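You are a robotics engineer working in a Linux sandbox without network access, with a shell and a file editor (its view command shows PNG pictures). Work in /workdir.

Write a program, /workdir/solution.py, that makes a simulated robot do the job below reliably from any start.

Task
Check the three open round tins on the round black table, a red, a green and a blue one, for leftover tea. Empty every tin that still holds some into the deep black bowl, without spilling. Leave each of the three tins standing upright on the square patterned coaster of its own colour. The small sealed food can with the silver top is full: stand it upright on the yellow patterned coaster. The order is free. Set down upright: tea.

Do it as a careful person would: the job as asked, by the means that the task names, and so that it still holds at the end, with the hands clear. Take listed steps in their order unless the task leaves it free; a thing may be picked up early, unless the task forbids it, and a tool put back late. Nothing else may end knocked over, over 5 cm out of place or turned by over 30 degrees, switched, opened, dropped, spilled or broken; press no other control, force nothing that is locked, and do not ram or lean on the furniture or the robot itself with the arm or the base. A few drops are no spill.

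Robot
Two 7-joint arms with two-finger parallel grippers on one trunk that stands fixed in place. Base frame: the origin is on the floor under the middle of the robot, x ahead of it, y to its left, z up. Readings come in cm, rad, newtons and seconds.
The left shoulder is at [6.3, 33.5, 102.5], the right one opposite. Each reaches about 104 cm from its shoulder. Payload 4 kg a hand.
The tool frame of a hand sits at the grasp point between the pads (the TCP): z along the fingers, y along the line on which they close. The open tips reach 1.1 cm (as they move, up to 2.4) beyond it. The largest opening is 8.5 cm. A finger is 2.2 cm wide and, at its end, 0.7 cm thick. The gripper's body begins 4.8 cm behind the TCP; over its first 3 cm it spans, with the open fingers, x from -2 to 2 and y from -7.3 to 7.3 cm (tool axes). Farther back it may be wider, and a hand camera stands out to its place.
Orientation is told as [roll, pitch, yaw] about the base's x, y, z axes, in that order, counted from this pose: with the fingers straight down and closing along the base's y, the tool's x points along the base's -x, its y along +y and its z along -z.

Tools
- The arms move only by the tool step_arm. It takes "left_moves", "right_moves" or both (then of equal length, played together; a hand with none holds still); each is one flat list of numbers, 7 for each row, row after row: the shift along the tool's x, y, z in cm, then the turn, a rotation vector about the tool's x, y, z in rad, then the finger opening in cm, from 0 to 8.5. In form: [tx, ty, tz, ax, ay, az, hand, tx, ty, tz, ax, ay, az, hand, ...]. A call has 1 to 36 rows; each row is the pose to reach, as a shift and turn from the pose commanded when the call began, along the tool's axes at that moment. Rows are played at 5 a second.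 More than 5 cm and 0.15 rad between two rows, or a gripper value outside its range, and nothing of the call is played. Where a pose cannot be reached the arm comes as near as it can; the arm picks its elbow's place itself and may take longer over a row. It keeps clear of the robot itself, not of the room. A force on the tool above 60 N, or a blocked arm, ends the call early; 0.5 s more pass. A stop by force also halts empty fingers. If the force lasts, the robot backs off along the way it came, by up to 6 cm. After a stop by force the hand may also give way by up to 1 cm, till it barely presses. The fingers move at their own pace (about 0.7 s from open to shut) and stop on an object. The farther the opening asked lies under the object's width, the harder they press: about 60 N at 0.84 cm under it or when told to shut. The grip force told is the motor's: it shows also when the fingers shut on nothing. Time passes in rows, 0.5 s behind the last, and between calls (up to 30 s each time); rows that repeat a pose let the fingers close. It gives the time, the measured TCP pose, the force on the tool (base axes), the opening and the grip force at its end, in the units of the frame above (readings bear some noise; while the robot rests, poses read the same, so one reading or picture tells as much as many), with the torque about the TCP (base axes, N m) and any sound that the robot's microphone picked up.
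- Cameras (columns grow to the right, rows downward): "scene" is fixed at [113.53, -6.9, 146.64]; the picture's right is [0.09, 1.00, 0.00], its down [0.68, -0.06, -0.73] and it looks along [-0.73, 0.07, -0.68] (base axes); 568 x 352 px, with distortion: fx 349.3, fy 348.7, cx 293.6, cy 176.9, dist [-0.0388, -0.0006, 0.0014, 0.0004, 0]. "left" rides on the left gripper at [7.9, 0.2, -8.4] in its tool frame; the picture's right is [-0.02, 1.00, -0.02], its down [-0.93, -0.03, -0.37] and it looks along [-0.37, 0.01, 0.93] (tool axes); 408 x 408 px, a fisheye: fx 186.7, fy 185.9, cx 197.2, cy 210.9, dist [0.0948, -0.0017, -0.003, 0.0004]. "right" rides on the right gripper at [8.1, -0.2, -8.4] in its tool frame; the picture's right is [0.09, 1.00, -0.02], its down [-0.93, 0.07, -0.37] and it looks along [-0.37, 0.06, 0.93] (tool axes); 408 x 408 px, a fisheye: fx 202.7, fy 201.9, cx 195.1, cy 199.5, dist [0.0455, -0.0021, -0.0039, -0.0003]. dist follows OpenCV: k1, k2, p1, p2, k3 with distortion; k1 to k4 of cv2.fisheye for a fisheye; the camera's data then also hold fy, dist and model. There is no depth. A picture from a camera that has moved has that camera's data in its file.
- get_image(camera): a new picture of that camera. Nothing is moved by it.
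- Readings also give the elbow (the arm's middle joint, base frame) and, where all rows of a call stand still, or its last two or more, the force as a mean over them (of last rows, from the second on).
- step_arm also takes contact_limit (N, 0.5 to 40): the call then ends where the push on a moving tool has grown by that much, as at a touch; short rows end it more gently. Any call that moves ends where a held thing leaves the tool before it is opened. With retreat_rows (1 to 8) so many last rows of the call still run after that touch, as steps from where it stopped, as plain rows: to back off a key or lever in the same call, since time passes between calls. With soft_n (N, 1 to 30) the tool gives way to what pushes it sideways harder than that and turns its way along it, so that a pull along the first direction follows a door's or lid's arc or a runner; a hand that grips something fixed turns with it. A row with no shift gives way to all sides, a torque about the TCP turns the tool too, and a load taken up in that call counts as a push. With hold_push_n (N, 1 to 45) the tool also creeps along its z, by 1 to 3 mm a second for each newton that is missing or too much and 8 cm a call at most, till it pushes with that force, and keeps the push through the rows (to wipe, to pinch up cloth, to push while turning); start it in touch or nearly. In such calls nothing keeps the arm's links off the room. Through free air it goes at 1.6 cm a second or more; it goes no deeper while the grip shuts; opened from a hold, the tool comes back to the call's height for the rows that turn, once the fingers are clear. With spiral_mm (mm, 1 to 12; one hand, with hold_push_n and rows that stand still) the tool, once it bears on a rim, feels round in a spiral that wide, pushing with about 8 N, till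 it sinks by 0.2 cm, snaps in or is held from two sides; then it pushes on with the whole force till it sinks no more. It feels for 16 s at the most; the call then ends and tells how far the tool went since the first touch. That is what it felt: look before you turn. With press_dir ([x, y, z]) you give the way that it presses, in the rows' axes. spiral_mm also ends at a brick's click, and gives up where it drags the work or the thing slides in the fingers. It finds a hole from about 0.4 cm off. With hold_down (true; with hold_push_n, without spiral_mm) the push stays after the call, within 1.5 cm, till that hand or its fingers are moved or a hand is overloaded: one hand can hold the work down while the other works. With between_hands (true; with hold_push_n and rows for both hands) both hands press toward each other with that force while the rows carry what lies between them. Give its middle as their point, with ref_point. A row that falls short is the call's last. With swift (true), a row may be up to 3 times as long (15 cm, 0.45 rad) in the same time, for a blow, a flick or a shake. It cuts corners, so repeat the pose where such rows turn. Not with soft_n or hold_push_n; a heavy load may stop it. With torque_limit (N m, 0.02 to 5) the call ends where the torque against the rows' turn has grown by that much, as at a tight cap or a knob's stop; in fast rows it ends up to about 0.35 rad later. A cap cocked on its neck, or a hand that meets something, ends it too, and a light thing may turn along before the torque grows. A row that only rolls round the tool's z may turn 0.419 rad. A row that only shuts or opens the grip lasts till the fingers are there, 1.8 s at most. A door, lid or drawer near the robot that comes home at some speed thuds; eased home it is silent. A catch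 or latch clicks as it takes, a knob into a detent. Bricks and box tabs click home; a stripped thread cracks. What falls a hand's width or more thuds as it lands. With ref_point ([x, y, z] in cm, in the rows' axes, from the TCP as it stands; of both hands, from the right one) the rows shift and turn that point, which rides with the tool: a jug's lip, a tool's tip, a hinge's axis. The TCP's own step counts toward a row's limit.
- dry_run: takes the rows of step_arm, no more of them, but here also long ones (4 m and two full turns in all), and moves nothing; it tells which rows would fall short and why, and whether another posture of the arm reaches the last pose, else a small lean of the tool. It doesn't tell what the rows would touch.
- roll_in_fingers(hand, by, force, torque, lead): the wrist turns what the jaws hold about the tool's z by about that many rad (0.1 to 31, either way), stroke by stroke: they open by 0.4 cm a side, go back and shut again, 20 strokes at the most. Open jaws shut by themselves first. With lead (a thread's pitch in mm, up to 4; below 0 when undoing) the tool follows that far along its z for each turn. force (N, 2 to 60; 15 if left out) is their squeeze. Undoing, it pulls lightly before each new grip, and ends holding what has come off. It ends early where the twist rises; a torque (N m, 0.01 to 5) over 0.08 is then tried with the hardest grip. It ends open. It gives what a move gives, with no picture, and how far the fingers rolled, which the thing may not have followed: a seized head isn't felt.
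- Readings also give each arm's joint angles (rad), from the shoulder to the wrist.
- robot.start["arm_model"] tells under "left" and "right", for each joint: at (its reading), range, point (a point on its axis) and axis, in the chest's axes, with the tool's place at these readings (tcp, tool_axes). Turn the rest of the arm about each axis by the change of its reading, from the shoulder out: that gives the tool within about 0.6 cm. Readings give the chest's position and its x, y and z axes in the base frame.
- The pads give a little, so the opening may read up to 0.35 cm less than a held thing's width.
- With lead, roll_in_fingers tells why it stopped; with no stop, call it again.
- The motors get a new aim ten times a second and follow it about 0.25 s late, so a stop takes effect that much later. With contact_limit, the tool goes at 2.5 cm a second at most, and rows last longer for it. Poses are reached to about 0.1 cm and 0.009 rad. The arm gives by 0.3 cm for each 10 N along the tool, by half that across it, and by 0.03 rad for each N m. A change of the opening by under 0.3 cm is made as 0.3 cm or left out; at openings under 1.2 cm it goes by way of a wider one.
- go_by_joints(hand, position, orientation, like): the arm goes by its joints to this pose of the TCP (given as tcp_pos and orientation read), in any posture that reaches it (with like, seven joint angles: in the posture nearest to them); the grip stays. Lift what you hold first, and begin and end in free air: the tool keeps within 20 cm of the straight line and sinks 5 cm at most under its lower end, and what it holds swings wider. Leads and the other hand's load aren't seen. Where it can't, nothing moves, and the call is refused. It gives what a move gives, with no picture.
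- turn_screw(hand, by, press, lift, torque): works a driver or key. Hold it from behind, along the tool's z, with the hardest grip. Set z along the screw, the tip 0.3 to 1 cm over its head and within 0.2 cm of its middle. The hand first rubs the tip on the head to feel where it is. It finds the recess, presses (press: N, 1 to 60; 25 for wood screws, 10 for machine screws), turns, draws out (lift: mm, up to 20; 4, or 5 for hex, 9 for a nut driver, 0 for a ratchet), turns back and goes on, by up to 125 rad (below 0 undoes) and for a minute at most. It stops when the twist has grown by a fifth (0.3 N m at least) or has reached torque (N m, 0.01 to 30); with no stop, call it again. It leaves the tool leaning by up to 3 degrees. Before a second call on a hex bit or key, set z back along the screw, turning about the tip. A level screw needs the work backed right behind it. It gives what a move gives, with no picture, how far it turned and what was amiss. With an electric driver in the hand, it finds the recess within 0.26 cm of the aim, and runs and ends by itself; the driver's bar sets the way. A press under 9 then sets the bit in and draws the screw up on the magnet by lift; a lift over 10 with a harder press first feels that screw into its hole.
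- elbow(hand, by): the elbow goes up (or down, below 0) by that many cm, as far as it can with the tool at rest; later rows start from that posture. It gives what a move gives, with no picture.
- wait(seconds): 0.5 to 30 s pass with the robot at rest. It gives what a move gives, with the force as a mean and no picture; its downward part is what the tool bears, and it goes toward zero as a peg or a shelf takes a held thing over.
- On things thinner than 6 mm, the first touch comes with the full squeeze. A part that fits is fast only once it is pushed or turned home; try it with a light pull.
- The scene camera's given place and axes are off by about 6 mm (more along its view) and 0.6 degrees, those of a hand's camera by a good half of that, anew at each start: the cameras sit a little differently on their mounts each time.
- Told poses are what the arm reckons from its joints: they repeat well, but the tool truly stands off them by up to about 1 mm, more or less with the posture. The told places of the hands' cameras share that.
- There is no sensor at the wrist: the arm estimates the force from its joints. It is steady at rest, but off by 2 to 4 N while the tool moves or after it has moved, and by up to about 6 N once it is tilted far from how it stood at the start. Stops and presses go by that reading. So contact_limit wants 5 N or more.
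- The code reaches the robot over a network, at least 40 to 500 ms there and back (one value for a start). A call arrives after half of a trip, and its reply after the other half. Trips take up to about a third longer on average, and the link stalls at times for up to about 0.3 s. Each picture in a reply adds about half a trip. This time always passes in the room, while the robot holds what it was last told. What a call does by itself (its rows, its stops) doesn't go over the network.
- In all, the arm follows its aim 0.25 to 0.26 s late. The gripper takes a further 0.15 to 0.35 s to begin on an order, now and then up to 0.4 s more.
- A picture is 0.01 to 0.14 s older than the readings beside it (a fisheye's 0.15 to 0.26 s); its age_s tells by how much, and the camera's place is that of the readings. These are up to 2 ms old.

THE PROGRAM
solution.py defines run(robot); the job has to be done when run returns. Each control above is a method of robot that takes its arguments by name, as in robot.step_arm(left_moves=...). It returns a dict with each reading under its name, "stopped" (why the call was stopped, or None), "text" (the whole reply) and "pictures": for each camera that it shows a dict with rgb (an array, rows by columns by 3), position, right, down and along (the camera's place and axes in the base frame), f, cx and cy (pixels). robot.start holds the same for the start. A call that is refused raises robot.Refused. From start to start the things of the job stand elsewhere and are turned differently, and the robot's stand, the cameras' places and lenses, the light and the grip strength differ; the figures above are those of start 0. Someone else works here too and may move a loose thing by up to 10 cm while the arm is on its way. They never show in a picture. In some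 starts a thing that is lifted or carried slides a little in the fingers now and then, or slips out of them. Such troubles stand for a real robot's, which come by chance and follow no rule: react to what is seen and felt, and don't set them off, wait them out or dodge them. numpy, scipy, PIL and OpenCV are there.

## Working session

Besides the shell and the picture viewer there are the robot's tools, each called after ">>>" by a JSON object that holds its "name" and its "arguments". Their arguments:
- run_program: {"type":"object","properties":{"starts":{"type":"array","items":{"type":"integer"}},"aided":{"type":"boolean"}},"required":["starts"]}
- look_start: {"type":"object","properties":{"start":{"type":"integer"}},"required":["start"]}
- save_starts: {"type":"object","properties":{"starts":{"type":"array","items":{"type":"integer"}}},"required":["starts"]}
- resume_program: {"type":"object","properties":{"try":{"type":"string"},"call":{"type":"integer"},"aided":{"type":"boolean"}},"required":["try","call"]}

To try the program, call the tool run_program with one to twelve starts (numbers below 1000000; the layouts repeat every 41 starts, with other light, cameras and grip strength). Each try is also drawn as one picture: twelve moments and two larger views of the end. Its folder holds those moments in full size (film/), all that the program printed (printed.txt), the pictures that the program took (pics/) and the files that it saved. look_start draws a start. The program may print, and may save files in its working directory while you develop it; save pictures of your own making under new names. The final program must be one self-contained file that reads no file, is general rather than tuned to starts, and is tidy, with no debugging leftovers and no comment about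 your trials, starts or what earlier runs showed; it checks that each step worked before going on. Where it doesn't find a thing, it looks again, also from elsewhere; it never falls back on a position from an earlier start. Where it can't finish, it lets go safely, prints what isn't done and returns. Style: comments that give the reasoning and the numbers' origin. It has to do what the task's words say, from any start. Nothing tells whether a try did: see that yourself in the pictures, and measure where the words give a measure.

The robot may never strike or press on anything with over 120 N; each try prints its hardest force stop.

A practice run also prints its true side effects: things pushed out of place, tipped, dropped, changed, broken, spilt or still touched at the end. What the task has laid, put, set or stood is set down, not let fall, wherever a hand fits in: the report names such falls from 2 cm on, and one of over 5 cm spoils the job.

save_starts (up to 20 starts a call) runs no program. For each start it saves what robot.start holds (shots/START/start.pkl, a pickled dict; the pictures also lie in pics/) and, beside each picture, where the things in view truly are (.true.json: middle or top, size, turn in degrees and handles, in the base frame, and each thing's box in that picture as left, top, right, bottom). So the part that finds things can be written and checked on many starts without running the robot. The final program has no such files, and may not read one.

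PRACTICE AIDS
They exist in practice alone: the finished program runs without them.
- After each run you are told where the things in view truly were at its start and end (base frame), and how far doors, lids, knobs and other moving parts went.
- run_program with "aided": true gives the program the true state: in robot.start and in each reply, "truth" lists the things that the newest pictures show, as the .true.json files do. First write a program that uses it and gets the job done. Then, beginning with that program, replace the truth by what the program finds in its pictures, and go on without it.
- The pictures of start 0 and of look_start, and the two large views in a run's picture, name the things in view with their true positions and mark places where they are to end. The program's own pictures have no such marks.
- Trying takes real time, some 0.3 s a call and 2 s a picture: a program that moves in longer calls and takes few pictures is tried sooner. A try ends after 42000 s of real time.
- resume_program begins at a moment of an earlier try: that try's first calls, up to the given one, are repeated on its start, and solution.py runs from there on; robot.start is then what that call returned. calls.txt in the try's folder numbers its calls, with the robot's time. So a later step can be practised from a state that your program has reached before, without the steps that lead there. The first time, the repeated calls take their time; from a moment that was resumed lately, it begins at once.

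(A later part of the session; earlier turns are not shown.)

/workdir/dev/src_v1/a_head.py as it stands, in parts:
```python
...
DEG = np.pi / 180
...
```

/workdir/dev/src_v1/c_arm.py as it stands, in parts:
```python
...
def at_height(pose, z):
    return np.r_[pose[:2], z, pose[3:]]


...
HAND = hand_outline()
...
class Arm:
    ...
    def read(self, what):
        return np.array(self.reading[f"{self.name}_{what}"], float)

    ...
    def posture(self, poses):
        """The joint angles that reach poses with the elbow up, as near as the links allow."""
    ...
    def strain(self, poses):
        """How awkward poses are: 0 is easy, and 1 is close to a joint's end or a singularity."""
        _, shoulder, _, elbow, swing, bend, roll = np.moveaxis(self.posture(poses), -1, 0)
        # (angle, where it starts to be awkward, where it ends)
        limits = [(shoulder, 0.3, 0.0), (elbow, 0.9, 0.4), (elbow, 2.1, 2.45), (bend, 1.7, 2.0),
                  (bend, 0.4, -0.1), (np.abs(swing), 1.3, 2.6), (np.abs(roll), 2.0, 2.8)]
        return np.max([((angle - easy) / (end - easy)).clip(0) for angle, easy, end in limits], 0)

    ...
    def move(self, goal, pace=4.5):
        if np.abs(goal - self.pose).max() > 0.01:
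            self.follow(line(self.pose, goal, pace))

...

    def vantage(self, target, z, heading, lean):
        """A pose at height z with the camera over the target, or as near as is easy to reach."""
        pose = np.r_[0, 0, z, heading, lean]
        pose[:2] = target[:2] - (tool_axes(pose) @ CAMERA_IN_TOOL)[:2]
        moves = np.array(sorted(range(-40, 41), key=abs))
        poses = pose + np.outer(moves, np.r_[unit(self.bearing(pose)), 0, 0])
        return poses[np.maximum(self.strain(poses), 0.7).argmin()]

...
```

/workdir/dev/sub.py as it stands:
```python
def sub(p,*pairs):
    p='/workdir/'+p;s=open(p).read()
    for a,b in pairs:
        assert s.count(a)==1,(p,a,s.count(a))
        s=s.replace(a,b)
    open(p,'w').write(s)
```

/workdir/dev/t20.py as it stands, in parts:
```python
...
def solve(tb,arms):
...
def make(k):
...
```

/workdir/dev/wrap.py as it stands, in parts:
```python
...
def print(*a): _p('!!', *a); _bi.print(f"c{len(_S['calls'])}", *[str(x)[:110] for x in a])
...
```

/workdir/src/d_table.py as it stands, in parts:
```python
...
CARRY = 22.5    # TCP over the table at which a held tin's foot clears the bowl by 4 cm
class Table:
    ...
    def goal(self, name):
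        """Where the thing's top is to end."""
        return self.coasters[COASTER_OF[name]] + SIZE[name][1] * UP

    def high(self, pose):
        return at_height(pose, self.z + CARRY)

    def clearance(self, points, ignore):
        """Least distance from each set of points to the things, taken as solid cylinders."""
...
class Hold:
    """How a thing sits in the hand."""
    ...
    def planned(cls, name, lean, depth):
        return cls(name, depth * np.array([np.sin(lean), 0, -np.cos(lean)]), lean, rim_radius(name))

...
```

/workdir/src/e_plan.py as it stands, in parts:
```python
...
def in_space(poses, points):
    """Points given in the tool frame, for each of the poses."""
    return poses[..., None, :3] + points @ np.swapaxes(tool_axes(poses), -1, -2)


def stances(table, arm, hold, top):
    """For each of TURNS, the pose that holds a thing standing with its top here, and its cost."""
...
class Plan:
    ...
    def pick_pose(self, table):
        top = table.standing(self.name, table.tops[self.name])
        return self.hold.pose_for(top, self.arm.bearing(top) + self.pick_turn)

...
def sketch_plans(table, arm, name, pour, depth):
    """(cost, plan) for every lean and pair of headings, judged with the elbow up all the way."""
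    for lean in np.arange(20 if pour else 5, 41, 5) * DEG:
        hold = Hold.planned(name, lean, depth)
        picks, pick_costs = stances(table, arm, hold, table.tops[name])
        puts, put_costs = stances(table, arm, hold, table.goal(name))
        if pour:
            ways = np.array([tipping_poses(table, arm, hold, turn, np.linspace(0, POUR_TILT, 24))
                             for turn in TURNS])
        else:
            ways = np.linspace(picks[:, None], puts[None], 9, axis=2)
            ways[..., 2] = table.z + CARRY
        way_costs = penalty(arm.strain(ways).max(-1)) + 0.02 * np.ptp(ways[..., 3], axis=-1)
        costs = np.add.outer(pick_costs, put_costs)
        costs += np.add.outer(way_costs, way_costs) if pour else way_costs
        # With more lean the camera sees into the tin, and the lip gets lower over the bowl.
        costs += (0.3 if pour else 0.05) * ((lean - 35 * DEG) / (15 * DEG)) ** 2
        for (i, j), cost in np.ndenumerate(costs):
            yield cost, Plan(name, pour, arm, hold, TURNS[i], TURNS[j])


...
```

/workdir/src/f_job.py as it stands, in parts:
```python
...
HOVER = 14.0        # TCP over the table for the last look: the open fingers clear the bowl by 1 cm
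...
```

```bash
cd /workdir/dev; cat > t22.py <<'E'
import sys;K=[int(a) for a in sys.argv[1:]];sys.argv=['','x']
exec(open('/workdir/dev/t20.py').read())
for k in K:
  tb,arms=make(k);print(k,solve(cp.deepcopy(tb),arms)[0])
  for n in ('blue','green','red'): tb.tops[n]=tb.goal(n)
  for arm in arms:
   for depth in (2.6,1.6):
    for lean in range(10,41,5):
        hold=Hold.planned('can',lean*DEG,depth);top=tb.tops['can']
        poses,c=stances(tb,arm,hold,top);j=c.argmin()
        if arm.strain(poses[j])<1.5: print(' ',arm.name,depth,lean,'cost',round(c[j],2),'room',tb.clearance(in_space(poses[j],HAND),'can').round(1),'strain',arm.strain(poses[j]).round(2),'high',arm.strain(tb.high(poses[j])).round(2))
E
python3 t22.py 198 535
```

```text
198 ['can']
  left 2.6 15 cost 12.82 room 1.1 strain 1.47 high 1.8
  left 2.6 20 cost 11.53 room 0.6 strain 0.67 high 1.8
  left 2.6 25 cost 11.63 room 0.1 strain 0.24 high 0.71
  left 2.6 30 cost 11.7 room 0.0 strain 0.0 high 0.29
  left 2.6 35 cost 11.7 room 0.0 strain 0.0 high 0.3
  left 2.6 40 cost 11.7 room 0.0 strain 0.0 high 0.01
  left 1.6 20 cost 1.36 room 0.8 strain 0.68 high 1.8
  left 1.6 25 cost 11.43 room 0.3 strain 0.25 high 0.71
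  left 1.6 30 cost 11.7 room 0.0 strain 0.0 high 0.29
  left 1.6 35 cost 11.7 room 0.0 strain 0.0 high 0.07
  left 1.6 40 cost 11.7 room 0.0 strain 0.0 high 0.01
  right 2.6 25 cost 12.28 room 0.0 strain 0.76 high 1.8
  right 2.6 30 cost 11.81 room 0.0 strain 0.32 high 0.76
  right 2.6 35 cost 11.7 room 0.0 strain 0.0 high 0.3
  right 2.6 40 cost 11.7 room 0.0 strain 0.0 high 0.16
  right 1.6 25 cost 12.17 room 0.1 strain 0.77 high 1.8
  right 1.6 30 cost 11.81 room 0.0 strain 0.33 high 0.76
  right 1.6 35 cost 11.7 room 0.0 strain 0.0 high 0.3
  right 1.6 40 cost 11.7 room 0.0 strain 0.0 high 0.16
535 ['can']
  left 2.6 20 cost 12.04 room 0.2 strain 0.76 high 1.8
  left 2.6 25 cost 11.8 room 0.0 strain 0.31 high 0.83
  left 2.6 30 cost 11.7 room 0.0 strain 0.0 high 0.34
  left 2.6 35 cost 11.7 room 0.0 strain 0.0 high 0.15
  left 2.6 40 cost 11.7 room 0.0 strain 0.0 high 0.08
  left 1.6 20 cost 1.48 room 0.8 strain 0.78 high 1.8
  left 1.6 25 cost 11.68 room 0.1 strain 0.32 high 0.83
  left 1.6 30 cost 11.7 room 0.0 strain 0.0 high 0.34
  left 1.6 35 cost 11.7 room 0.0 strain 0.0 high 0.15
  left 1.6 40 cost 11.7 room 0.0 strain 0.0 high 0.08
  right 2.6 25 cost 12.57 room 0.0 strain 0.93 high 1.8
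  right 2.6 30 cost 11.89 room 0.0 strain 0.44 high 0.95
  right 2.6 35 cost 11.71 room 0.0 strain 0.1 high 0.43
  right 2.6 40 cost 11.7 room 0.0 strain 0.02 high 0.27
  right 1.6 25 cost 12.47 room 0.1 strain 0.95 high 1.8
  right 1.6 30 cost 11.9 room 0.0 strain 0.45 high 0.95
  right 1.6 35 cost 11.71 room 0.0 strain 0.1 high 0.43
  right 1.6 40 cost 11.7 room 0.0 strain 0.02 high 0.27
```

```bash
cd /workdir; md5sum solution.py; rm -rf dev/src_v2; cp -r src dev/src_v2; grep -n "high(\|at_height(\|CARRY\|raised" src/*.py
```

```text
2e13af1bcceaeef0e315a72c7d5d68ba  solution.py
src/c_arm.py:18:def at_height(pose, z):
src/d_table.py:5:CARRY = 22.5    # TCP over the table at which a held tin's foot clears the bowl by 4 cm
src/d_table.py:117:    def high(self, pose):
src/d_table.py:118:        return at_height(pose, self.z + CARRY)
src/e_plan.py:89:        return self.arm.vantage(top + aside, table.z + CARRY + 1,
src/e_plan.py:94:        start = table.high(self.pick_pose(table))
src/e_plan.py:105:        for pose in (self.peek_pose(table), table.high(put), put):
src/e_plan.py:121:            ways[..., 2] = table.z + CARRY
src/f_job.py:30:        if self.table and self.arm.pose[2] < self.table.z + (CARRY if self.hold else CARRY - 3):
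src/f_job.py:31:            self.arm.move(self.table.high(self.arm.pose), 2.0 if self.hold else 3.0)
src/f_job.py:64:        self.travel(*min(((arm, arm.vantage(place, self.table.z + CARRY, arm.bearing(place), lean * DEG))
src/f_job.py:145:            self.travel(plan.arm, table.high(pose))
src/f_job.py:147:            self.arm.move(at_height(pose, table.z + HOVER), 3.0)
src/f_job.py:166:        arm.move(at_height(pose, arm.pose[2]))
src/f_job.py:228:            arm.move(self.table.high(pose), 2.5)
src/f_job.py:230:        arm.move(at_height(pose, min(arm.pose[2], pose[2] + 4)), 2.0)
src/f_job.py:233:            if not arm.feel(at_height(pose, pose[2] - 2), 0.2, 6):
src/f_job.py:289:            arm.move(at_height(arm.pose, max(arm.pose[2], table.z + CARRY)), 1.0)
```

```bash
cd /workdir; cat > /tmp/e2.py <<'E'
exec(open('/workdir/dev/sub.py').read())
sub('src/c_arm.py',
('''    def vantage(self''','''    def raised(self, poses, z):
        """The poses at height z. Where the arm gets too short for that, the hand leans a little more."""
        # Each degree brings the wrist 0.5 cm nearer, and 12 are too few to spill a held tin.
        choices = poses[..., None, :] + np.outer(np.arange(13) * DEG, [0, 0, 0, 0, 1])
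        choices[..., 2] = z
        elbow = self.posture(choices)[..., 3]
        least = np.minimum(elbow, 0.5).argmax(-1)       # bent by 0.5 rad, the arm has 2 cm to spare
        return np.take_along_axis(choices, least[..., None, None], -2)[..., 0, :]

    def vantage(self'''))
sub('src/d_table.py',
('''    def high(self, pose):
        return at_height(pose, self.z + CARRY)''','''    def high(self, arm, poses):
        return arm.raised(poses, self.z + CARRY)'''))
sub('src/e_plan.py',
('table.high(self.pick_pose(table))','table.high(self.arm, self.pick_pose(table))'),
('table.high(put)','table.high(self.arm, put)'),
('''            ways = np.linspace(picks[:, None], puts[None], 9, axis=2)
            ways[..., 2] = table.z + CARRY
''','''            ways = np.linspace(table.high(arm, picks)[:, None], table.high(arm, puts)[None], 9, axis=2)
'''))
sub('src/f_job.py',
('self.table.high(self.arm.pose)','self.table.high(self.arm, self.arm.pose)'),
('plan.arm, table.high(pose)','plan.arm, table.high(plan.arm, pose)'),
('self.arm.move(at_height(pose, table.z + HOVER), 3.0)','self.arm.move(self.arm.raised(pose, table.z + HOVER), 3.0)'),
('arm.move(at_height(pose, arm.pose[2]))','arm.move(arm.raised(pose, arm.pose[2]))'),
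('self.table.high(pose)','self.table.high(arm, pose)'))
E
python3 /tmp/e2.py; ./build.sh; cd dev; time python3 t20.py 700
```

```text
fail 0 of 700 shallow 2 [] time [0.82 1.19 5.02]
real	5m40.178s
user	10m55.736s
sys	0m0.506s
```

```bash
cd /workdir/dev; time python3 t21.py 861
```

```text
fail 0 of 861 shallow [(120, 38, ['can']), (407, 38, ['can'])] time [0.82 1.23 3.04]
real	6m52.721s
user	13m23.788s
sys	0m0.601s
```

>>> {"name": "run_program", "arguments": {"starts": [75]}}

```text
start 75: the program ran to its end; ended at 362 s after 211 calls; force stops 0; side effects: none; picture: runs/028_start75/film.png
truly, at the start (base frame, cm): thyme tea caddy middle [70.2, -11.0, 77.4], turned 90.0 degrees; deep bowl middle [64.4, 7.0, 77.9], turned -178.0 degrees; carpet-pattern coaster middle [81.1, -0.7, 72.7], turned -101.0 degrees; green tea caddy middle [56.2, -11.2, 77.4], turned 90.0 degrees; carpet-pattern coaster middle [44.7, -1.7, 72.7], turned 116.0 degrees; black tea caddy middle [54.9, 23.8, 77.4], turned 90.0 degrees; carpet-pattern coaster middle [72.5, 23.1, 72.7], turned 85.0 degrees; can of vegetables middle [45.3, 11.8, 76.5], turned 19.0 degrees; carpet-pattern coaster middle [80.9, 11.7, 72.7], turned 88.0 degrees
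truly, at the end (base frame, cm): thyme tea caddy middle [81.1, -0.8, 77.9], turned 80.0 degrees; deep bowl middle [64.4, 7.0, 77.9], turned -178.0 degrees; carpet-pattern coaster middle [81.2, -0.7, 72.6], turned -101.0 degrees; green tea caddy middle [44.8, -1.7, 77.9], turned 21.0 degrees; carpet-pattern coaster middle [44.7, -1.7, 72.6], turned 116.0 degrees; black tea caddy middle [72.8, 23.2, 77.9], turned 103.0 degrees; carpet-pattern coaster middle [72.6, 23.1, 72.6], turned 85.0 degrees; can of vegetables middle [80.8, 11.7, 77.0], turned -19.0 degrees; carpet-pattern coaster middle [80.9, 11.7, 72.6], turned 88.0 degrees
truly, parts that move: sink cupboard left door turns from 0 (shut) to 100 (open) degrees: 0 at the start, 0 to 0 on the way, 0 at the end
```

>>> {"name": "run_program", "arguments": {"starts": [134,140,141,64,67,77,79,71,81,63,157,76]}}

```text
start 134: the program ran to its end; ended at 435 s after 264 calls; force stops 0; side effects: none; picture: runs/029_start134/film.png
truly, at the start (base frame, cm): thyme tea caddy middle [72.0, -19.5, 76.7], turned 91.0 degrees; deep bowl middle [63.7, -2.0, 77.3], turned 86.0 degrees; carpet-pattern coaster middle [74.3, 15.1, 72.0], turned -98.0 degrees; green tea caddy middle [58.0, -19.9, 76.7], turned 91.0 degrees; carpet-pattern coaster middle [82.5, -9.7, 72.0], turned -86.0 degrees; black tea caddy middle [56.1, 15.1, 76.7], turned 91.0 degrees; carpet-pattern coaster middle [81.9, 3.9, 72.0], turned -81.0 degrees; can of vegetables middle [46.4, 2.5, 75.8], turned 109.0 degrees; carpet-pattern coaster middle [46.9, -10.4, 72.0], turned -95.0 degrees
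truly, at the end (base frame, cm): thyme tea caddy middle [74.5, 15.1, 77.2], turned 67.0 degrees; deep bowl middle [63.7, -2.0, 77.3], turned 86.0 degrees; carpet-pattern coaster middle [74.4, 15.1, 72.0], turned -98.0 degrees; green tea caddy middle [82.6, -9.7, 77.2], turned 64.0 degrees; carpet-pattern coaster middle [82.6, -9.7, 72.0], turned -86.0 degrees; black tea caddy middle [82.1, 4.0, 77.2], turned -180.0 degrees; carpet-pattern coaster middle [81.9, 3.9, 72.0], turned -81.0 degrees; can of vegetables middle [46.9, -10.5, 76.3], turned 110.0 degrees; carpet-pattern coaster middle [46.9, -10.4, 72.0], turned -95.0 degrees
truly, parts that move: sink cupboard left door turns from 0 (shut) to 100 (open) degrees: 0 at the start, 0 to 0 on the way, 0 at the end
Trouble with the blue tin: stopped in row 6 (left hand): the held thing left the tool; the commanded pose is now the measured one
Trouble with the red tin: stopped in row 6 (right hand): the held thing left the tool; the commanded pose is now the measured one

start 140: the program ran to its end; ended at 383 s after 214 calls; force stops 0; side effects: none; picture: runs/029_start140/film.png
truly, at the start (base frame, cm): thyme tea caddy middle [68.8, -10.4, 76.8], turned 90.0 degrees; deep bowl middle [63.2, 8.3, 77.4], turned 156.0 degrees; carpet-pattern coaster middle [43.4, -0.1, 72.1], turned -73.0 degrees; green tea caddy middle [54.8, -10.5, 76.8], turned 90.0 degrees; carpet-pattern coaster middle [80.3, -0.5, 72.1], turned -108.0 degrees; black tea caddy middle [53.7, 24.5, 76.8], turned 90.0 degrees; carpet-pattern coaster middle [71.9, 23.6, 72.1], turned 97.0 degrees; can of vegetables middle [43.0, 13.0, 75.9], turned 49.0 degrees; carpet-pattern coaster middle [79.4, 12.5, 72.1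], turned -81.0 degrees
truly, at the end (base frame, cm): thyme tea caddy middle [43.6, -0.3, 77.3], turned -8.0 degrees; deep bowl middle [63.2, 8.3, 77.4], turned 156.0 degrees; carpet-pattern coaster middle [43.4, -0.2, 72.1], turned -73.0 degrees; green tea caddy middle [80.5, -0.4, 77.3], turned 178.0 degrees; carpet-pattern coaster middle [80.3, -0.5, 72.1], turned -108.0 degrees; black tea caddy middle [72.1, 23.8, 77.3], turned 37.0 degrees; carpet-pattern coaster middle [72.0, 23.6, 72.1], turned 97.0 degrees; can of vegetables middle [79.5, 12.4, 76.4], turned 0.0 degrees; carpet-pattern coaster middle [79.4, 12.5, 72.1], turned -81.0 degrees
truly, parts that move: sink cupboard left door turns from 0 (shut) to 100 (open) degrees: 0 at the start, 0 to 0 on the way, 0 at the end

start 141: the program ran to its end; ended at 411 s after 211 calls; force stops 0; side effects: none; picture: runs/029_start141/film.png
truly, at the start (base frame, cm): thyme tea caddy middle [71.3, -18.8, 76.3], turned 92.0 degrees; deep bowl middle [63.8, -1.1, 76.8], turned -177.0 degrees; carpet-pattern coaster middle [72.6, 15.3, 71.5], turned 91.0 degrees; green tea caddy middle [57.3, -19.4, 76.3], turned 92.0 degrees; carpet-pattern coaster middle [81.1, 4.5, 71.5], turned -95.0 degrees; black tea caddy middle [54.8, 15.5, 76.3], turned 92.0 degrees; carpet-pattern coaster middle [82.3, -8.1, 71.5], turned 115.0 degrees; can of vegetables middle [44.7, 3.9, 75.4], turned 2.0 degrees; carpet-pattern coaster middle [46.3, -9.9, 71.5], turned -91.0 degrees
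truly, at the end (base frame, cm): thyme tea caddy middle [72.7, 15.3, 76.8], turned 27.0 degrees; deep bowl middle [63.8, -1.1, 76.8], turned -177.0 degrees; carpet-pattern coaster middle [72.6, 15.3, 71.5], turned 91.0 degrees; green tea caddy middle [81.2, 4.5, 76.8], turned 152.0 degrees; carpet-pattern coaster middle [81.1, 4.5, 71.5], turned -95.0 degrees; black tea caddy middle [82.4, -8.0, 76.8], turned 106.0 degrees; carpet-pattern coaster middle [82.3, -8.1, 71.5], turned 115.0 degrees; can of vegetables middle [46.2, -9.9, 75.9], turned 4.0 degrees; carpet-pattern coaster middle [46.3, -9.9, 71.5], turned -91.0 degrees
truly, parts that move: sink cupboard left door turns from 0 (shut) to 100 (open) degrees: 0 at the start, 0 to 0 on the way, 0 at the end

start 64: the program ran to its end; ended at 374 s after 219 calls; force stops 0; side effects: none; picture: runs/029_start64/film.png
truly, at the start (base frame, cm): thyme tea caddy middle [71.0, -19.4, 76.6], turned 90.0 degrees; deep bowl middle [63.4, 2.1, 77.1], turned 68.0 degrees; carpet-pattern coaster middle [74.5, 14.3, 71.8], turned -111.0 degrees; green tea caddy middle [57.0, -19.4, 76.6], turned 90.0 degrees; carpet-pattern coaster middle [46.4, -9.1, 71.8], turned 100.0 degrees; black tea caddy middle [56.1, 15.6, 76.6], turned 90.0 degrees; carpet-pattern coaster middle [81.7, -9.6, 71.8], turned -100.0 degrees; can of vegetables middle [45.8, 5.3, 75.7], turned 137.0 degrees; carpet-pattern coaster middle [81.8, 4.0, 71.8], turned -119.0 degrees
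truly, at the end (base frame, cm): thyme tea caddy middle [74.7, 14.3, 77.1], turned 153.0 degrees; deep bowl middle [63.4, 2.1, 77.1], turned 68.0 degrees; carpet-pattern coaster middle [74.5, 14.3, 71.8], turned -111.0 degrees; green tea caddy middle [46.3, -9.2, 77.1], turned 69.0 degrees; carpet-pattern coaster middle [46.4, -9.1, 71.8], turned 100.0 degrees; black tea caddy middle [81.8, -9.7, 77.1], turned 123.0 degrees; carpet-pattern coaster middle [81.7, -9.6, 71.8], turned -100.0 degrees; can of vegetables middle [81.7, 4.0, 76.2], turned 91.0 degrees; carpet-pattern coaster middle [81.8, 4.0, 71.8], turned -119.0 degrees
truly, parts that move: sink cupboard left door turns from 0 (shut) to 100 (open) degrees: 0 at the start, 0 to 0 on the way, 0 at the end

start 67: the program ran to its end; ended at 450 s after 246 calls; force stops 0; side effects: none; picture: runs/029_start67/film.png
truly, at the start (base frame, cm): thyme tea caddy middle [70.7, -17.0, 77.1], turned 89.0 degrees; deep bowl middle [65.0, 3.0, 77.7], turned -4.0 degrees; carpet-pattern coaster middle [46.4, -6.6, 72.4], turned 111.0 degrees; green tea caddy middle [56.7, -16.7, 77.1], turned 89.0 degrees; carpet-pattern coaster middle [82.6, 5.7, 72.4], turned -79.0 degrees; black tea caddy middle [56.4, 18.3, 77.1], turned 89.0 degrees; carpet-pattern coaster middle [82.1, -7.5, 72.4], turned -73.0 degrees; can of vegetables middle [46.9, 6.8, 76.2], turned -20.0 degrees; carpet-pattern coaster middle [74.6, 17.2, 72.4], turned 96.0 degrees
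truly, at the end (base frame, cm): thyme tea caddy middle [46.5, -6.8, 77.6], turned 45.0 degrees; deep bowl middle [65.0, 3.0, 77.7], turned -4.0 degrees; carpet-pattern coaster middle [46.4, -6.6, 72.4], turned 111.0 degrees; green tea caddy middle [82.9, 5.6, 77.6], turned 163.0 degrees; carpet-pattern coaster middle [82.6, 5.7, 72.4], turned -79.0 degrees; black tea caddy middle [82.0, -7.5, 77.6], turned 106.0 degrees; carpet-pattern coaster middle [82.1, -7.6, 72.4], turned -73.0 degrees; can of vegetables middle [74.7, 17.3, 76.7], turned -106.0 degrees; carpet-pattern coaster middle [74.7, 17.3, 72.4], turned 96.0 degrees
truly, parts that move: sink cupboard left door turns from 0 (shut) to 100 (open) degrees: 0 at the start, 0 to 0 on the way, 0 at the end
Trouble with the blue tin: stopped in row 8 (right hand): the held thing left the tool; the commanded pose is now the measured one

start 77: the program ran to its end; ended at 431 s after 211 calls; force stops 0; side effects: none; picture: runs/029_start77/film.png
truly, at the start (base frame, cm): thyme tea caddy middle [68.2, -13.4, 76.8], turned 90.0 degrees; deep bowl middle [60.5, 5.0, 77.3], turned 6.0 degrees; carpet-pattern coaster middle [71.2, 21.0, 72.0], turned -91.0 degrees; green tea caddy middle [54.2, -13.3, 76.8], turned 90.0 degrees; carpet-pattern coaster middle [43.5, -3.2, 72.0], turned 96.0 degrees; black tea caddy middle [53.3, 21.7, 76.8], turned 90.0 degrees; carpet-pattern coaster middle [79.5, 9.5, 72.0], turned 115.0 degrees; can of vegetables middle [43.3, 9.5, 75.9], turned -3.0 degrees; carpet-pattern coaster middle [79.6, -3.4, 72.0], turned 93.0 degrees
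truly, at the end (base frame, cm): thyme tea caddy middle [71.4, 21.1, 77.3], turned 135.0 degrees; deep bowl middle [60.5, 5.0, 77.3], turned 6.0 degrees; carpet-pattern coaster middle [71.2, 21.0, 72.0], turned -91.0 degrees; green tea caddy middle [43.6, -3.2, 77.3], turned 104.0 degrees; carpet-pattern coaster middle [43.5, -3.2, 72.0], turned 96.0 degrees; black tea caddy middle [79.6, 9.5, 77.3], turned 65.0 degrees; carpet-pattern coaster middle [79.5, 9.5, 72.0], turned 115.0 degrees; can of vegetables middle [79.6, -3.5, 76.4], turned 3.0 degrees; carpet-pattern coaster middle [79.6, -3.4, 72.0], turned 93.0 degrees
truly, parts that move: sink cupboard left door turns from 0 (shut) to 100 (open) degrees: 0 at the start, 0 to 0 on the way, 0 at the end

start 79: the program ran to its end; ended at 444 s after 237 calls; force stops 0; side effects: none; picture: runs/029_start79/film.png
truly, at the start (base frame, cm): thyme tea caddy middle [53.5, -16.1, 78.0], turned 92.0 degrees; deep bowl middle [43.9, 1.2, 78.5], turned 169.0 degrees; carpet-pattern coaster middle [55.2, 17.9, 73.2], turned -89.0 degrees; green tea caddy middle [39.5, -16.5, 78.0], turned 92.0 degrees; carpet-pattern coaster middle [28.5, -7.0, 73.2], turned -92.0 degrees; black tea caddy middle [37.5, 18.4, 78.0], turned 92.0 degrees; carpet-pattern coaster middle [64.0, 7.3, 73.2], turned -73.0 degrees; can of vegetables middle [27.7, 8.2, 77.1], turned 47.0 degrees; carpet-pattern coaster middle [64.5, -5.8, 73.2], turned -86.0 degrees
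truly, at the end (base frame, cm): thyme tea caddy middle [55.1, 18.0, 78.5], turned 122.0 degrees; deep bowl middle [43.9, 1.2, 78.5], turned 169.0 degrees; carpet-pattern coaster middle [55.2, 17.9, 73.2], turned -89.0 degrees; green tea caddy middle [28.5, -6.9, 78.5], turned -36.0 degrees; carpet-pattern coaster middle [28.5, -7.0, 73.2], turned -92.0 degrees; black tea caddy middle [64.0, 7.4, 78.5], turned 81.0 degrees; carpet-pattern coaster middle [64.0, 7.3, 73.2], turned -73.0 degrees; can of vegetables middle [64.5, -5.8, 77.6], turned 40.0 degrees; carpet-pattern coaster middle [64.6, -5.8, 73.2], turned -86.0 degrees
truly, parts that move: sink cupboard left door turns from 0 (shut) to 100 (open) degrees: 0 at the start, 0 to 0 on the way, 0 at the end
Trouble with the green tin: stopped in row 7 (left hand): the held thing left the tool; the commanded pose is now the measured one

start 71: the program ran to its end; ended at 396 s after 210 calls; force stops 0; side effects: none; picture: runs/029_start71/film.png
truly, at the start (base frame, cm): thyme tea caddy middle [54.3, -14.2, 76.7], turned 97.0 degrees; deep bowl middle [43.3, 4.5, 77.2], turned -146.0 degrees; carpet-pattern coaster middle [62.2, 9.5, 72.0], turned 100.0 degrees; green tea caddy middle [40.4, -15.8, 76.7], turned 97.0 degrees; carpet-pattern coaster middle [64.4, -2.5, 72.0], turned -72.0 degrees; black tea caddy middle [35.3, 18.8, 76.7], turned 97.0 degrees; carpet-pattern coaster middle [28.6, -6.9, 72.0], turned -87.0 degrees; can of vegetables middle [27.0, 5.9, 75.8], turned 44.0 degrees; carpet-pattern coaster middle [53.4, 20.2, 72.0], turned -84.0 degrees
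truly, at the end (base frame, cm): thyme tea caddy middle [62.4, 9.3, 77.2], turned 110.0 degrees; deep bowl middle [43.3, 4.5, 77.2], turned -146.0 degrees; carpet-pattern coaster middle [62.2, 9.5, 71.9], turned 100.0 degrees; green tea caddy middle [64.5, -2.7, 77.2], turned 144.0 degrees; carpet-pattern coaster middle [64.4, -2.5, 71.9], turned -72.0 degrees; black tea caddy middle [28.5, -6.9, 77.2], turned 92.0 degrees; carpet-pattern coaster middle [28.6, -6.9, 71.9], turned -87.0 degrees; can of vegetables middle [53.5, 20.2, 76.3], turned 58.0 degrees; carpet-pattern coaster middle [53.4, 20.2, 71.9], turned -84.0 degrees
truly, parts that move: sink cupboard left door turns from 0 (shut) to 100 (open) degrees: 0 at the start, 0 to 0 on the way, 0 at the end

start 81: the program ran to its end; ended at 430 s after 221 calls; force stops 0; side effects: none; picture: runs/029_start81/film.png
truly, at the start (base frame, cm): thyme tea caddy middle [63.9, -14.7, 76.2], turned 86.0 degrees; deep bowl middle [56.7, 6.1, 76.8], turned 113.0 degrees; carpet-pattern coaster middle [75.1, -5.7, 71.5], turned 101.0 degrees; green tea caddy middle [50.0, -13.7, 76.2], turned 86.0 degrees; carpet-pattern coaster middle [77.0, 7.8, 71.5], turned -92.0 degrees; black tea caddy middle [51.5, 21.3, 76.2], turned 86.0 degrees; carpet-pattern coaster middle [39.7, -2.6, 71.5], turned -83.0 degrees; can of vegetables middle [40.4, 11.8, 75.3], turned 118.0 degrees; carpet-pattern coaster middle [69.1, 19.3, 71.5], turned -100.0 degrees
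truly, at the end (base frame, cm): thyme tea caddy middle [75.1, -5.6, 76.7], turned 71.0 degrees; deep bowl middle [56.7, 6.1, 76.8], turned 113.0 degrees; carpet-pattern coaster middle [75.1, -5.7, 71.5], turned 101.0 degrees; green tea caddy middle [77.0, 7.7, 76.7], turned 93.0 degrees; carpet-pattern coaster middle [77.1, 7.8, 71.5], turned -92.0 degrees; black tea caddy middle [39.6, -2.8, 76.7], turned 39.0 degrees; carpet-pattern coaster middle [39.7, -2.6, 71.5], turned -83.0 degrees; can of vegetables middle [69.0, 19.3, 75.8], turned 117.0 degrees; carpet-pattern coaster middle [69.2, 19.3, 71.5], turned -100.0 degrees
truly, parts that move: sink cupboard left door turns from 0 (shut) to 100 (open) degrees: 0 at the start, 0 to 0 on the way, 0 at the end

start 63: the program ran to its end; ended at 431 s after 274 calls; force stops 0; side effects: none; picture: runs/029_start63/film.png
truly, at the start (base frame, cm): thyme tea caddy middle [65.7, -11.8, 78.0], turned 88.0 degrees; deep bowl middle [57.6, 8.7, 78.6], turned -73.0 degrees; carpet-pattern coaster middle [41.1, -1.5, 73.3], turned 102.0 degrees; green tea caddy middle [51.7, -11.4, 78.0], turned 88.0 degrees; carpet-pattern coaster middle [77.3, -1.8, 73.3], turned 100.0 degrees; black tea caddy middle [51.8, 23.6, 78.0], turned 88.0 degrees; carpet-pattern coaster middle [70.1, 22.4, 73.3], turned 70.0 degrees; can of vegetables middle [40.4, 12.7, 77.1], turned -53.0 degrees; carpet-pattern coaster middle [77.5, 11.1, 73.3], turned 97.0 degrees
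truly, at the end (base frame, cm): thyme tea caddy middle [41.3, -1.5, 78.5], turned -175.0 degrees; deep bowl middle [57.6, 8.6, 78.6], turned -73.0 degrees; carpet-pattern coaster middle [41.2, -1.5, 73.3], turned 102.0 degrees; green tea caddy middle [77.4, -1.7, 78.5], turned 99.0 degrees; carpet-pattern coaster middle [77.3, -1.8, 73.3], turned 100.0 degrees; black tea caddy middle [70.3, 22.5, 78.5], turned -172.0 degrees; carpet-pattern coaster middle [70.1, 22.4, 73.3], turned 70.0 degrees; can of vegetables middle [77.5, 11.3, 77.6], turned -50.0 degrees; carpet-pattern coaster middle [77.5, 11.1, 73.3], turned 97.0 degrees
truly, parts that move: sink cupboard left door turns from 0 (shut) to 100 (open) degrees: 0 at the start, 0 to 0 on the way, 0 at the end
Trouble with the food can: stopped in row 6 (left hand): the held thing left the tool; the commanded pose is now the measured one
Trouble with the food can: stopped in row 12 (right hand): the held thing left the tool; the commanded pose is now the measured one

start 157: the program ran to its end; ended at 423 s after 235 calls; force stops 0; side effects: none; picture: runs/029_start157/film.png
truly, at the start (base frame, cm): thyme tea caddy middle [70.2, -11.0, 77.4], turned 90.0 degrees; deep bowl middle [64.4, 7.0, 77.9], turned -178.0 degrees; carpet-pattern coaster middle [81.1, -0.7, 72.7], turned -101.0 degrees; green tea caddy middle [56.2, -11.2, 77.4], turned 90.0 degrees; carpet-pattern coaster middle [44.7, -1.7, 72.7], turned 116.0 degrees; black tea caddy middle [54.9, 23.8, 77.4], turned 90.0 degrees; carpet-pattern coaster middle [72.5, 23.1, 72.7], turned 85.0 degrees; can of vegetables middle [45.3, 11.8, 76.5], turned 19.0 degrees; carpet-pattern coaster middle [80.9, 11.7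, 72.7], turned 88.0 degrees
truly, at the end (base frame, cm): thyme tea caddy middle [81.2, -0.8, 77.9], turned 125.0 degrees; deep bowl middle [64.4, 7.0, 77.9], turned -178.0 degrees; carpet-pattern coaster middle [81.1, -0.7, 72.7], turned -101.0 degrees; green tea caddy middle [44.8, -1.6, 77.9], turned 26.0 degrees; carpet-pattern coaster middle [44.7, -1.7, 72.7], turned 116.0 degrees; black tea caddy middle [72.6, 23.3, 77.9], turned 103.0 degrees; carpet-pattern coaster middle [72.5, 23.1, 72.7], turned 85.0 degrees; can of vegetables middle [80.8, 11.7, 77.0], turned -19.0 degrees; carpet-pattern coaster middle [80.9, 11.7, 72.7], turned 88.0 degrees
truly, parts that move: sink cupboard left door turns from 0 (shut) to 100 (open) degrees: 0 at the start, 0 to 0 on the way, 0 at the end
Trouble with the red tin: stopped in row 8 (left hand): the held thing left the tool; the commanded pose is now the measured one

start 76: the program ran to its end; ended at 413 s after 221 calls; force stops 0; side effects: none; picture: runs/029_start76/film.png
truly, at the start (base frame, cm): thyme tea caddy middle [56.7, -18.7, 76.9], turned 83.0 degrees; deep bowl middle [50.6, 2.2, 77.4], turned 68.0 degrees; carpet-pattern coaster middle [70.1, 2.7, 72.1], turned -86.0 degrees; green tea caddy middle [42.8, -17.0, 76.9], turned 83.0 degrees; carpet-pattern coaster middle [33.4, -5.2, 72.1], turned -102.0 degrees; black tea caddy middle [46.1, 17.9, 76.9], turned 83.0 degrees; carpet-pattern coaster middle [69.1, -10.4, 72.1], turned 63.0 degrees; can of vegetables middle [35.8, 8.4, 76.0], turned -66.0 degrees; carpet-pattern coaster middle [64.1, 14.9, 72.1], turned 84.0 degrees
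truly, at the end (base frame, cm): thyme tea caddy middle [70.2, 2.8, 77.3], turned -24.0 degrees; deep bowl middle [49.3, -3.5, 77.4], turned 68.0 degrees; carpet-pattern coaster middle [70.1, 2.7, 72.1], turned -86.0 degrees; green tea caddy middle [33.5, -5.2, 77.3], turned -154.0 degrees; carpet-pattern coaster middle [33.4, -5.2, 72.1], turned -102.0 degrees; black tea caddy middle [69.1, -10.1, 77.3], turned 34.0 degrees; carpet-pattern coaster middle [69.1, -10.4, 72.1], turned 63.0 degrees; can of vegetables middle [64.1, 14.9, 76.4], turned -64.0 degrees; carpet-pattern coaster middle [64.1, 14.9, 72.1], turned 84.0 degrees
truly, parts that move: sink cupboard left door turns from 0 (shut) to 100 (open) degrees: 0 at the start, 0 to 0 on the way, 0 at the end
```

```bash
cd /workdir/dev; python3 v1.py 75 134 140 141 64 67 77; cp ../view/m.png ../view/m1.png; python3 v1.py 79 71 81 63 157 76; cp ../view/m.png ../view/m2.png; cd ..; md5sum solution.py runs/029_start76/solution.py; ls runs/029_start76/pics/*.png | xargs -n1 basename | tr '\n' ' '; echo; ls runs/029_start63/pics/*.png | xargs -n1 basename | tr '\n' ' '; echo; sed -n 44,125p runs/029_start63/calls.txt | cut -c1-110
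```

```text
75 pours 2
134 pours 2
140 pours 2
141 pours 2
64 pours 2
67 pours 2
77 pours 2
79 pours 2
71 pours 2
81 pours 2
63 pours 2
157 pours 2
76 pours 2
b226732a8486a137957257f8ccb46efa  solution.py
b226732a8486a137957257f8ccb46efa  runs/029_start76/solution.py
000_left.png 000_right.png 000_scene.png 005_left.png 009_left.png 013_left.png 017_left.png 021_left.png 027_right.png 031_right.png 035_right.png 039_right.png 043_right.png 047_right.png 052_left.png 056_left.png 060_left.png 064_left.png 076_left.png 080_left.png 095_left.png 100_right.png 104_right.png 114_right.png 119_right.png 132_right.png 137_left.png 142_left.png 152_left.png 158_left.png 165_left.png 178_left.png 182_left.png 195_left.png 200_right.png 204_right.png 214_right.png 221_right.png 233_right.png 237_right.png 251_right.png 254_right.png 258_left.png 
000_left.png 000_right.png 000_scene.png 005_left.png 009_left.png 013_left.png 017_left.png 021_left.png 027_right.png 031_right.png 035_right.png 039_right.png 042_right.png 047_right.png 050_right.png 054_right.png 059_left.png 063_left.png 081_left.png 086_right.png 090_right.png 094_right.png 108_right.png 113_left.png 117_left.png 122_left.png 127_left.png 137_left.png 141_left.png 155_left.png 159_left.png 163_left.png 173_left.png 179_left.png 192_left.png 196_left.png 209_left.png 212_left.png 217_left.png 226_left.png 233_left.png 245_left.png 250_left.png 263_left.png 266_left.png 269_left.png 272_left.png 275_left.png 279_left.png 289_left.png 293_left.png 306_left.png 309_left.png 312_left.png 
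44 97.7 s wait
45 97.7 s get_image
46 98.0 s dry_run
47 100.0 s step_arm
48 101.0 s wait
49 101.1 s get_image
50 101.3 s dry_run
51 102.7 s step_arm
52 102.7 s dry_run
53 106.8 s step_arm
54 108.6 s step_arm
55 108.7 s dry_run
56 110.3 s step_arm
57 111.4 s wait
58 113.0 s step_arm
59 113.0 s dry_run
60 114.8 s step_arm
61 120.0 s go_by_joints
62 121.1 s wait
63 121.2 s get_image
64 124.3 s go_by_joints
65 127.3 s go_by_joints
66 128.3 s wait
67 128.4 s get_image
68 134.5 s go_by_joints
69 135.6 s wait
70 135.6 s get_image
71 135.9 s dry_run
72 137.7 s step_arm
73 138.8 s wait
74 138.8 s get_image
75 139.1 s dry_run
76 140.4 s step_arm
77 140.5 s dry_run
78 144.6 s step_arm
79 146.2 s step_arm
80 146.3 s dry_run
81 149.0 s step_arm
82 150.1 s wait
83 151.6 s step_arm
84 157.4 s go_by_joints
85 158.4 s wait
86 158.5 s get_image
87 161.9 s go_by_joints
88 165.0 s go_by_joints
89 166.1 s wait
90 166.2 s get_image
91 166.4 s dry_run
92 168.2 s step_arm
93 169.2 s wait
94 169.3 s get_image
95 169.6 s dry_run
96 171.4 s step_arm
97 173.7 s go_by_joints
98 174.8 s wait
99 174.8 s get_image
100 175.1 s dry_run
101 176.8 s step_arm
102 177.9 s wait
103 177.9 s get_image
104 178.2 s dry_run
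105 179.6 s step_arm
106 179.7 s dry_run
107 183.1 s step_arm
108 184.7 s step_arm
109 184.7 s dry_run
110 187.5 s step_arm
111 188.6 s wait
112 188.6 s get_image
113 189.2 s dry_run
114 193.0 s step_arm
115 194.1 s wait
116 194.2 s get_image
117 194.9 s dry_run
118 196.8 s step_arm
119 196.9 s dry_run
120 199.2 s step_arm
121 199.3 s dry_run
122 205.3 s step_arm
123 206.8 s step_arm
124 206.9 s dry_run
125 209.1 s step_arm
```

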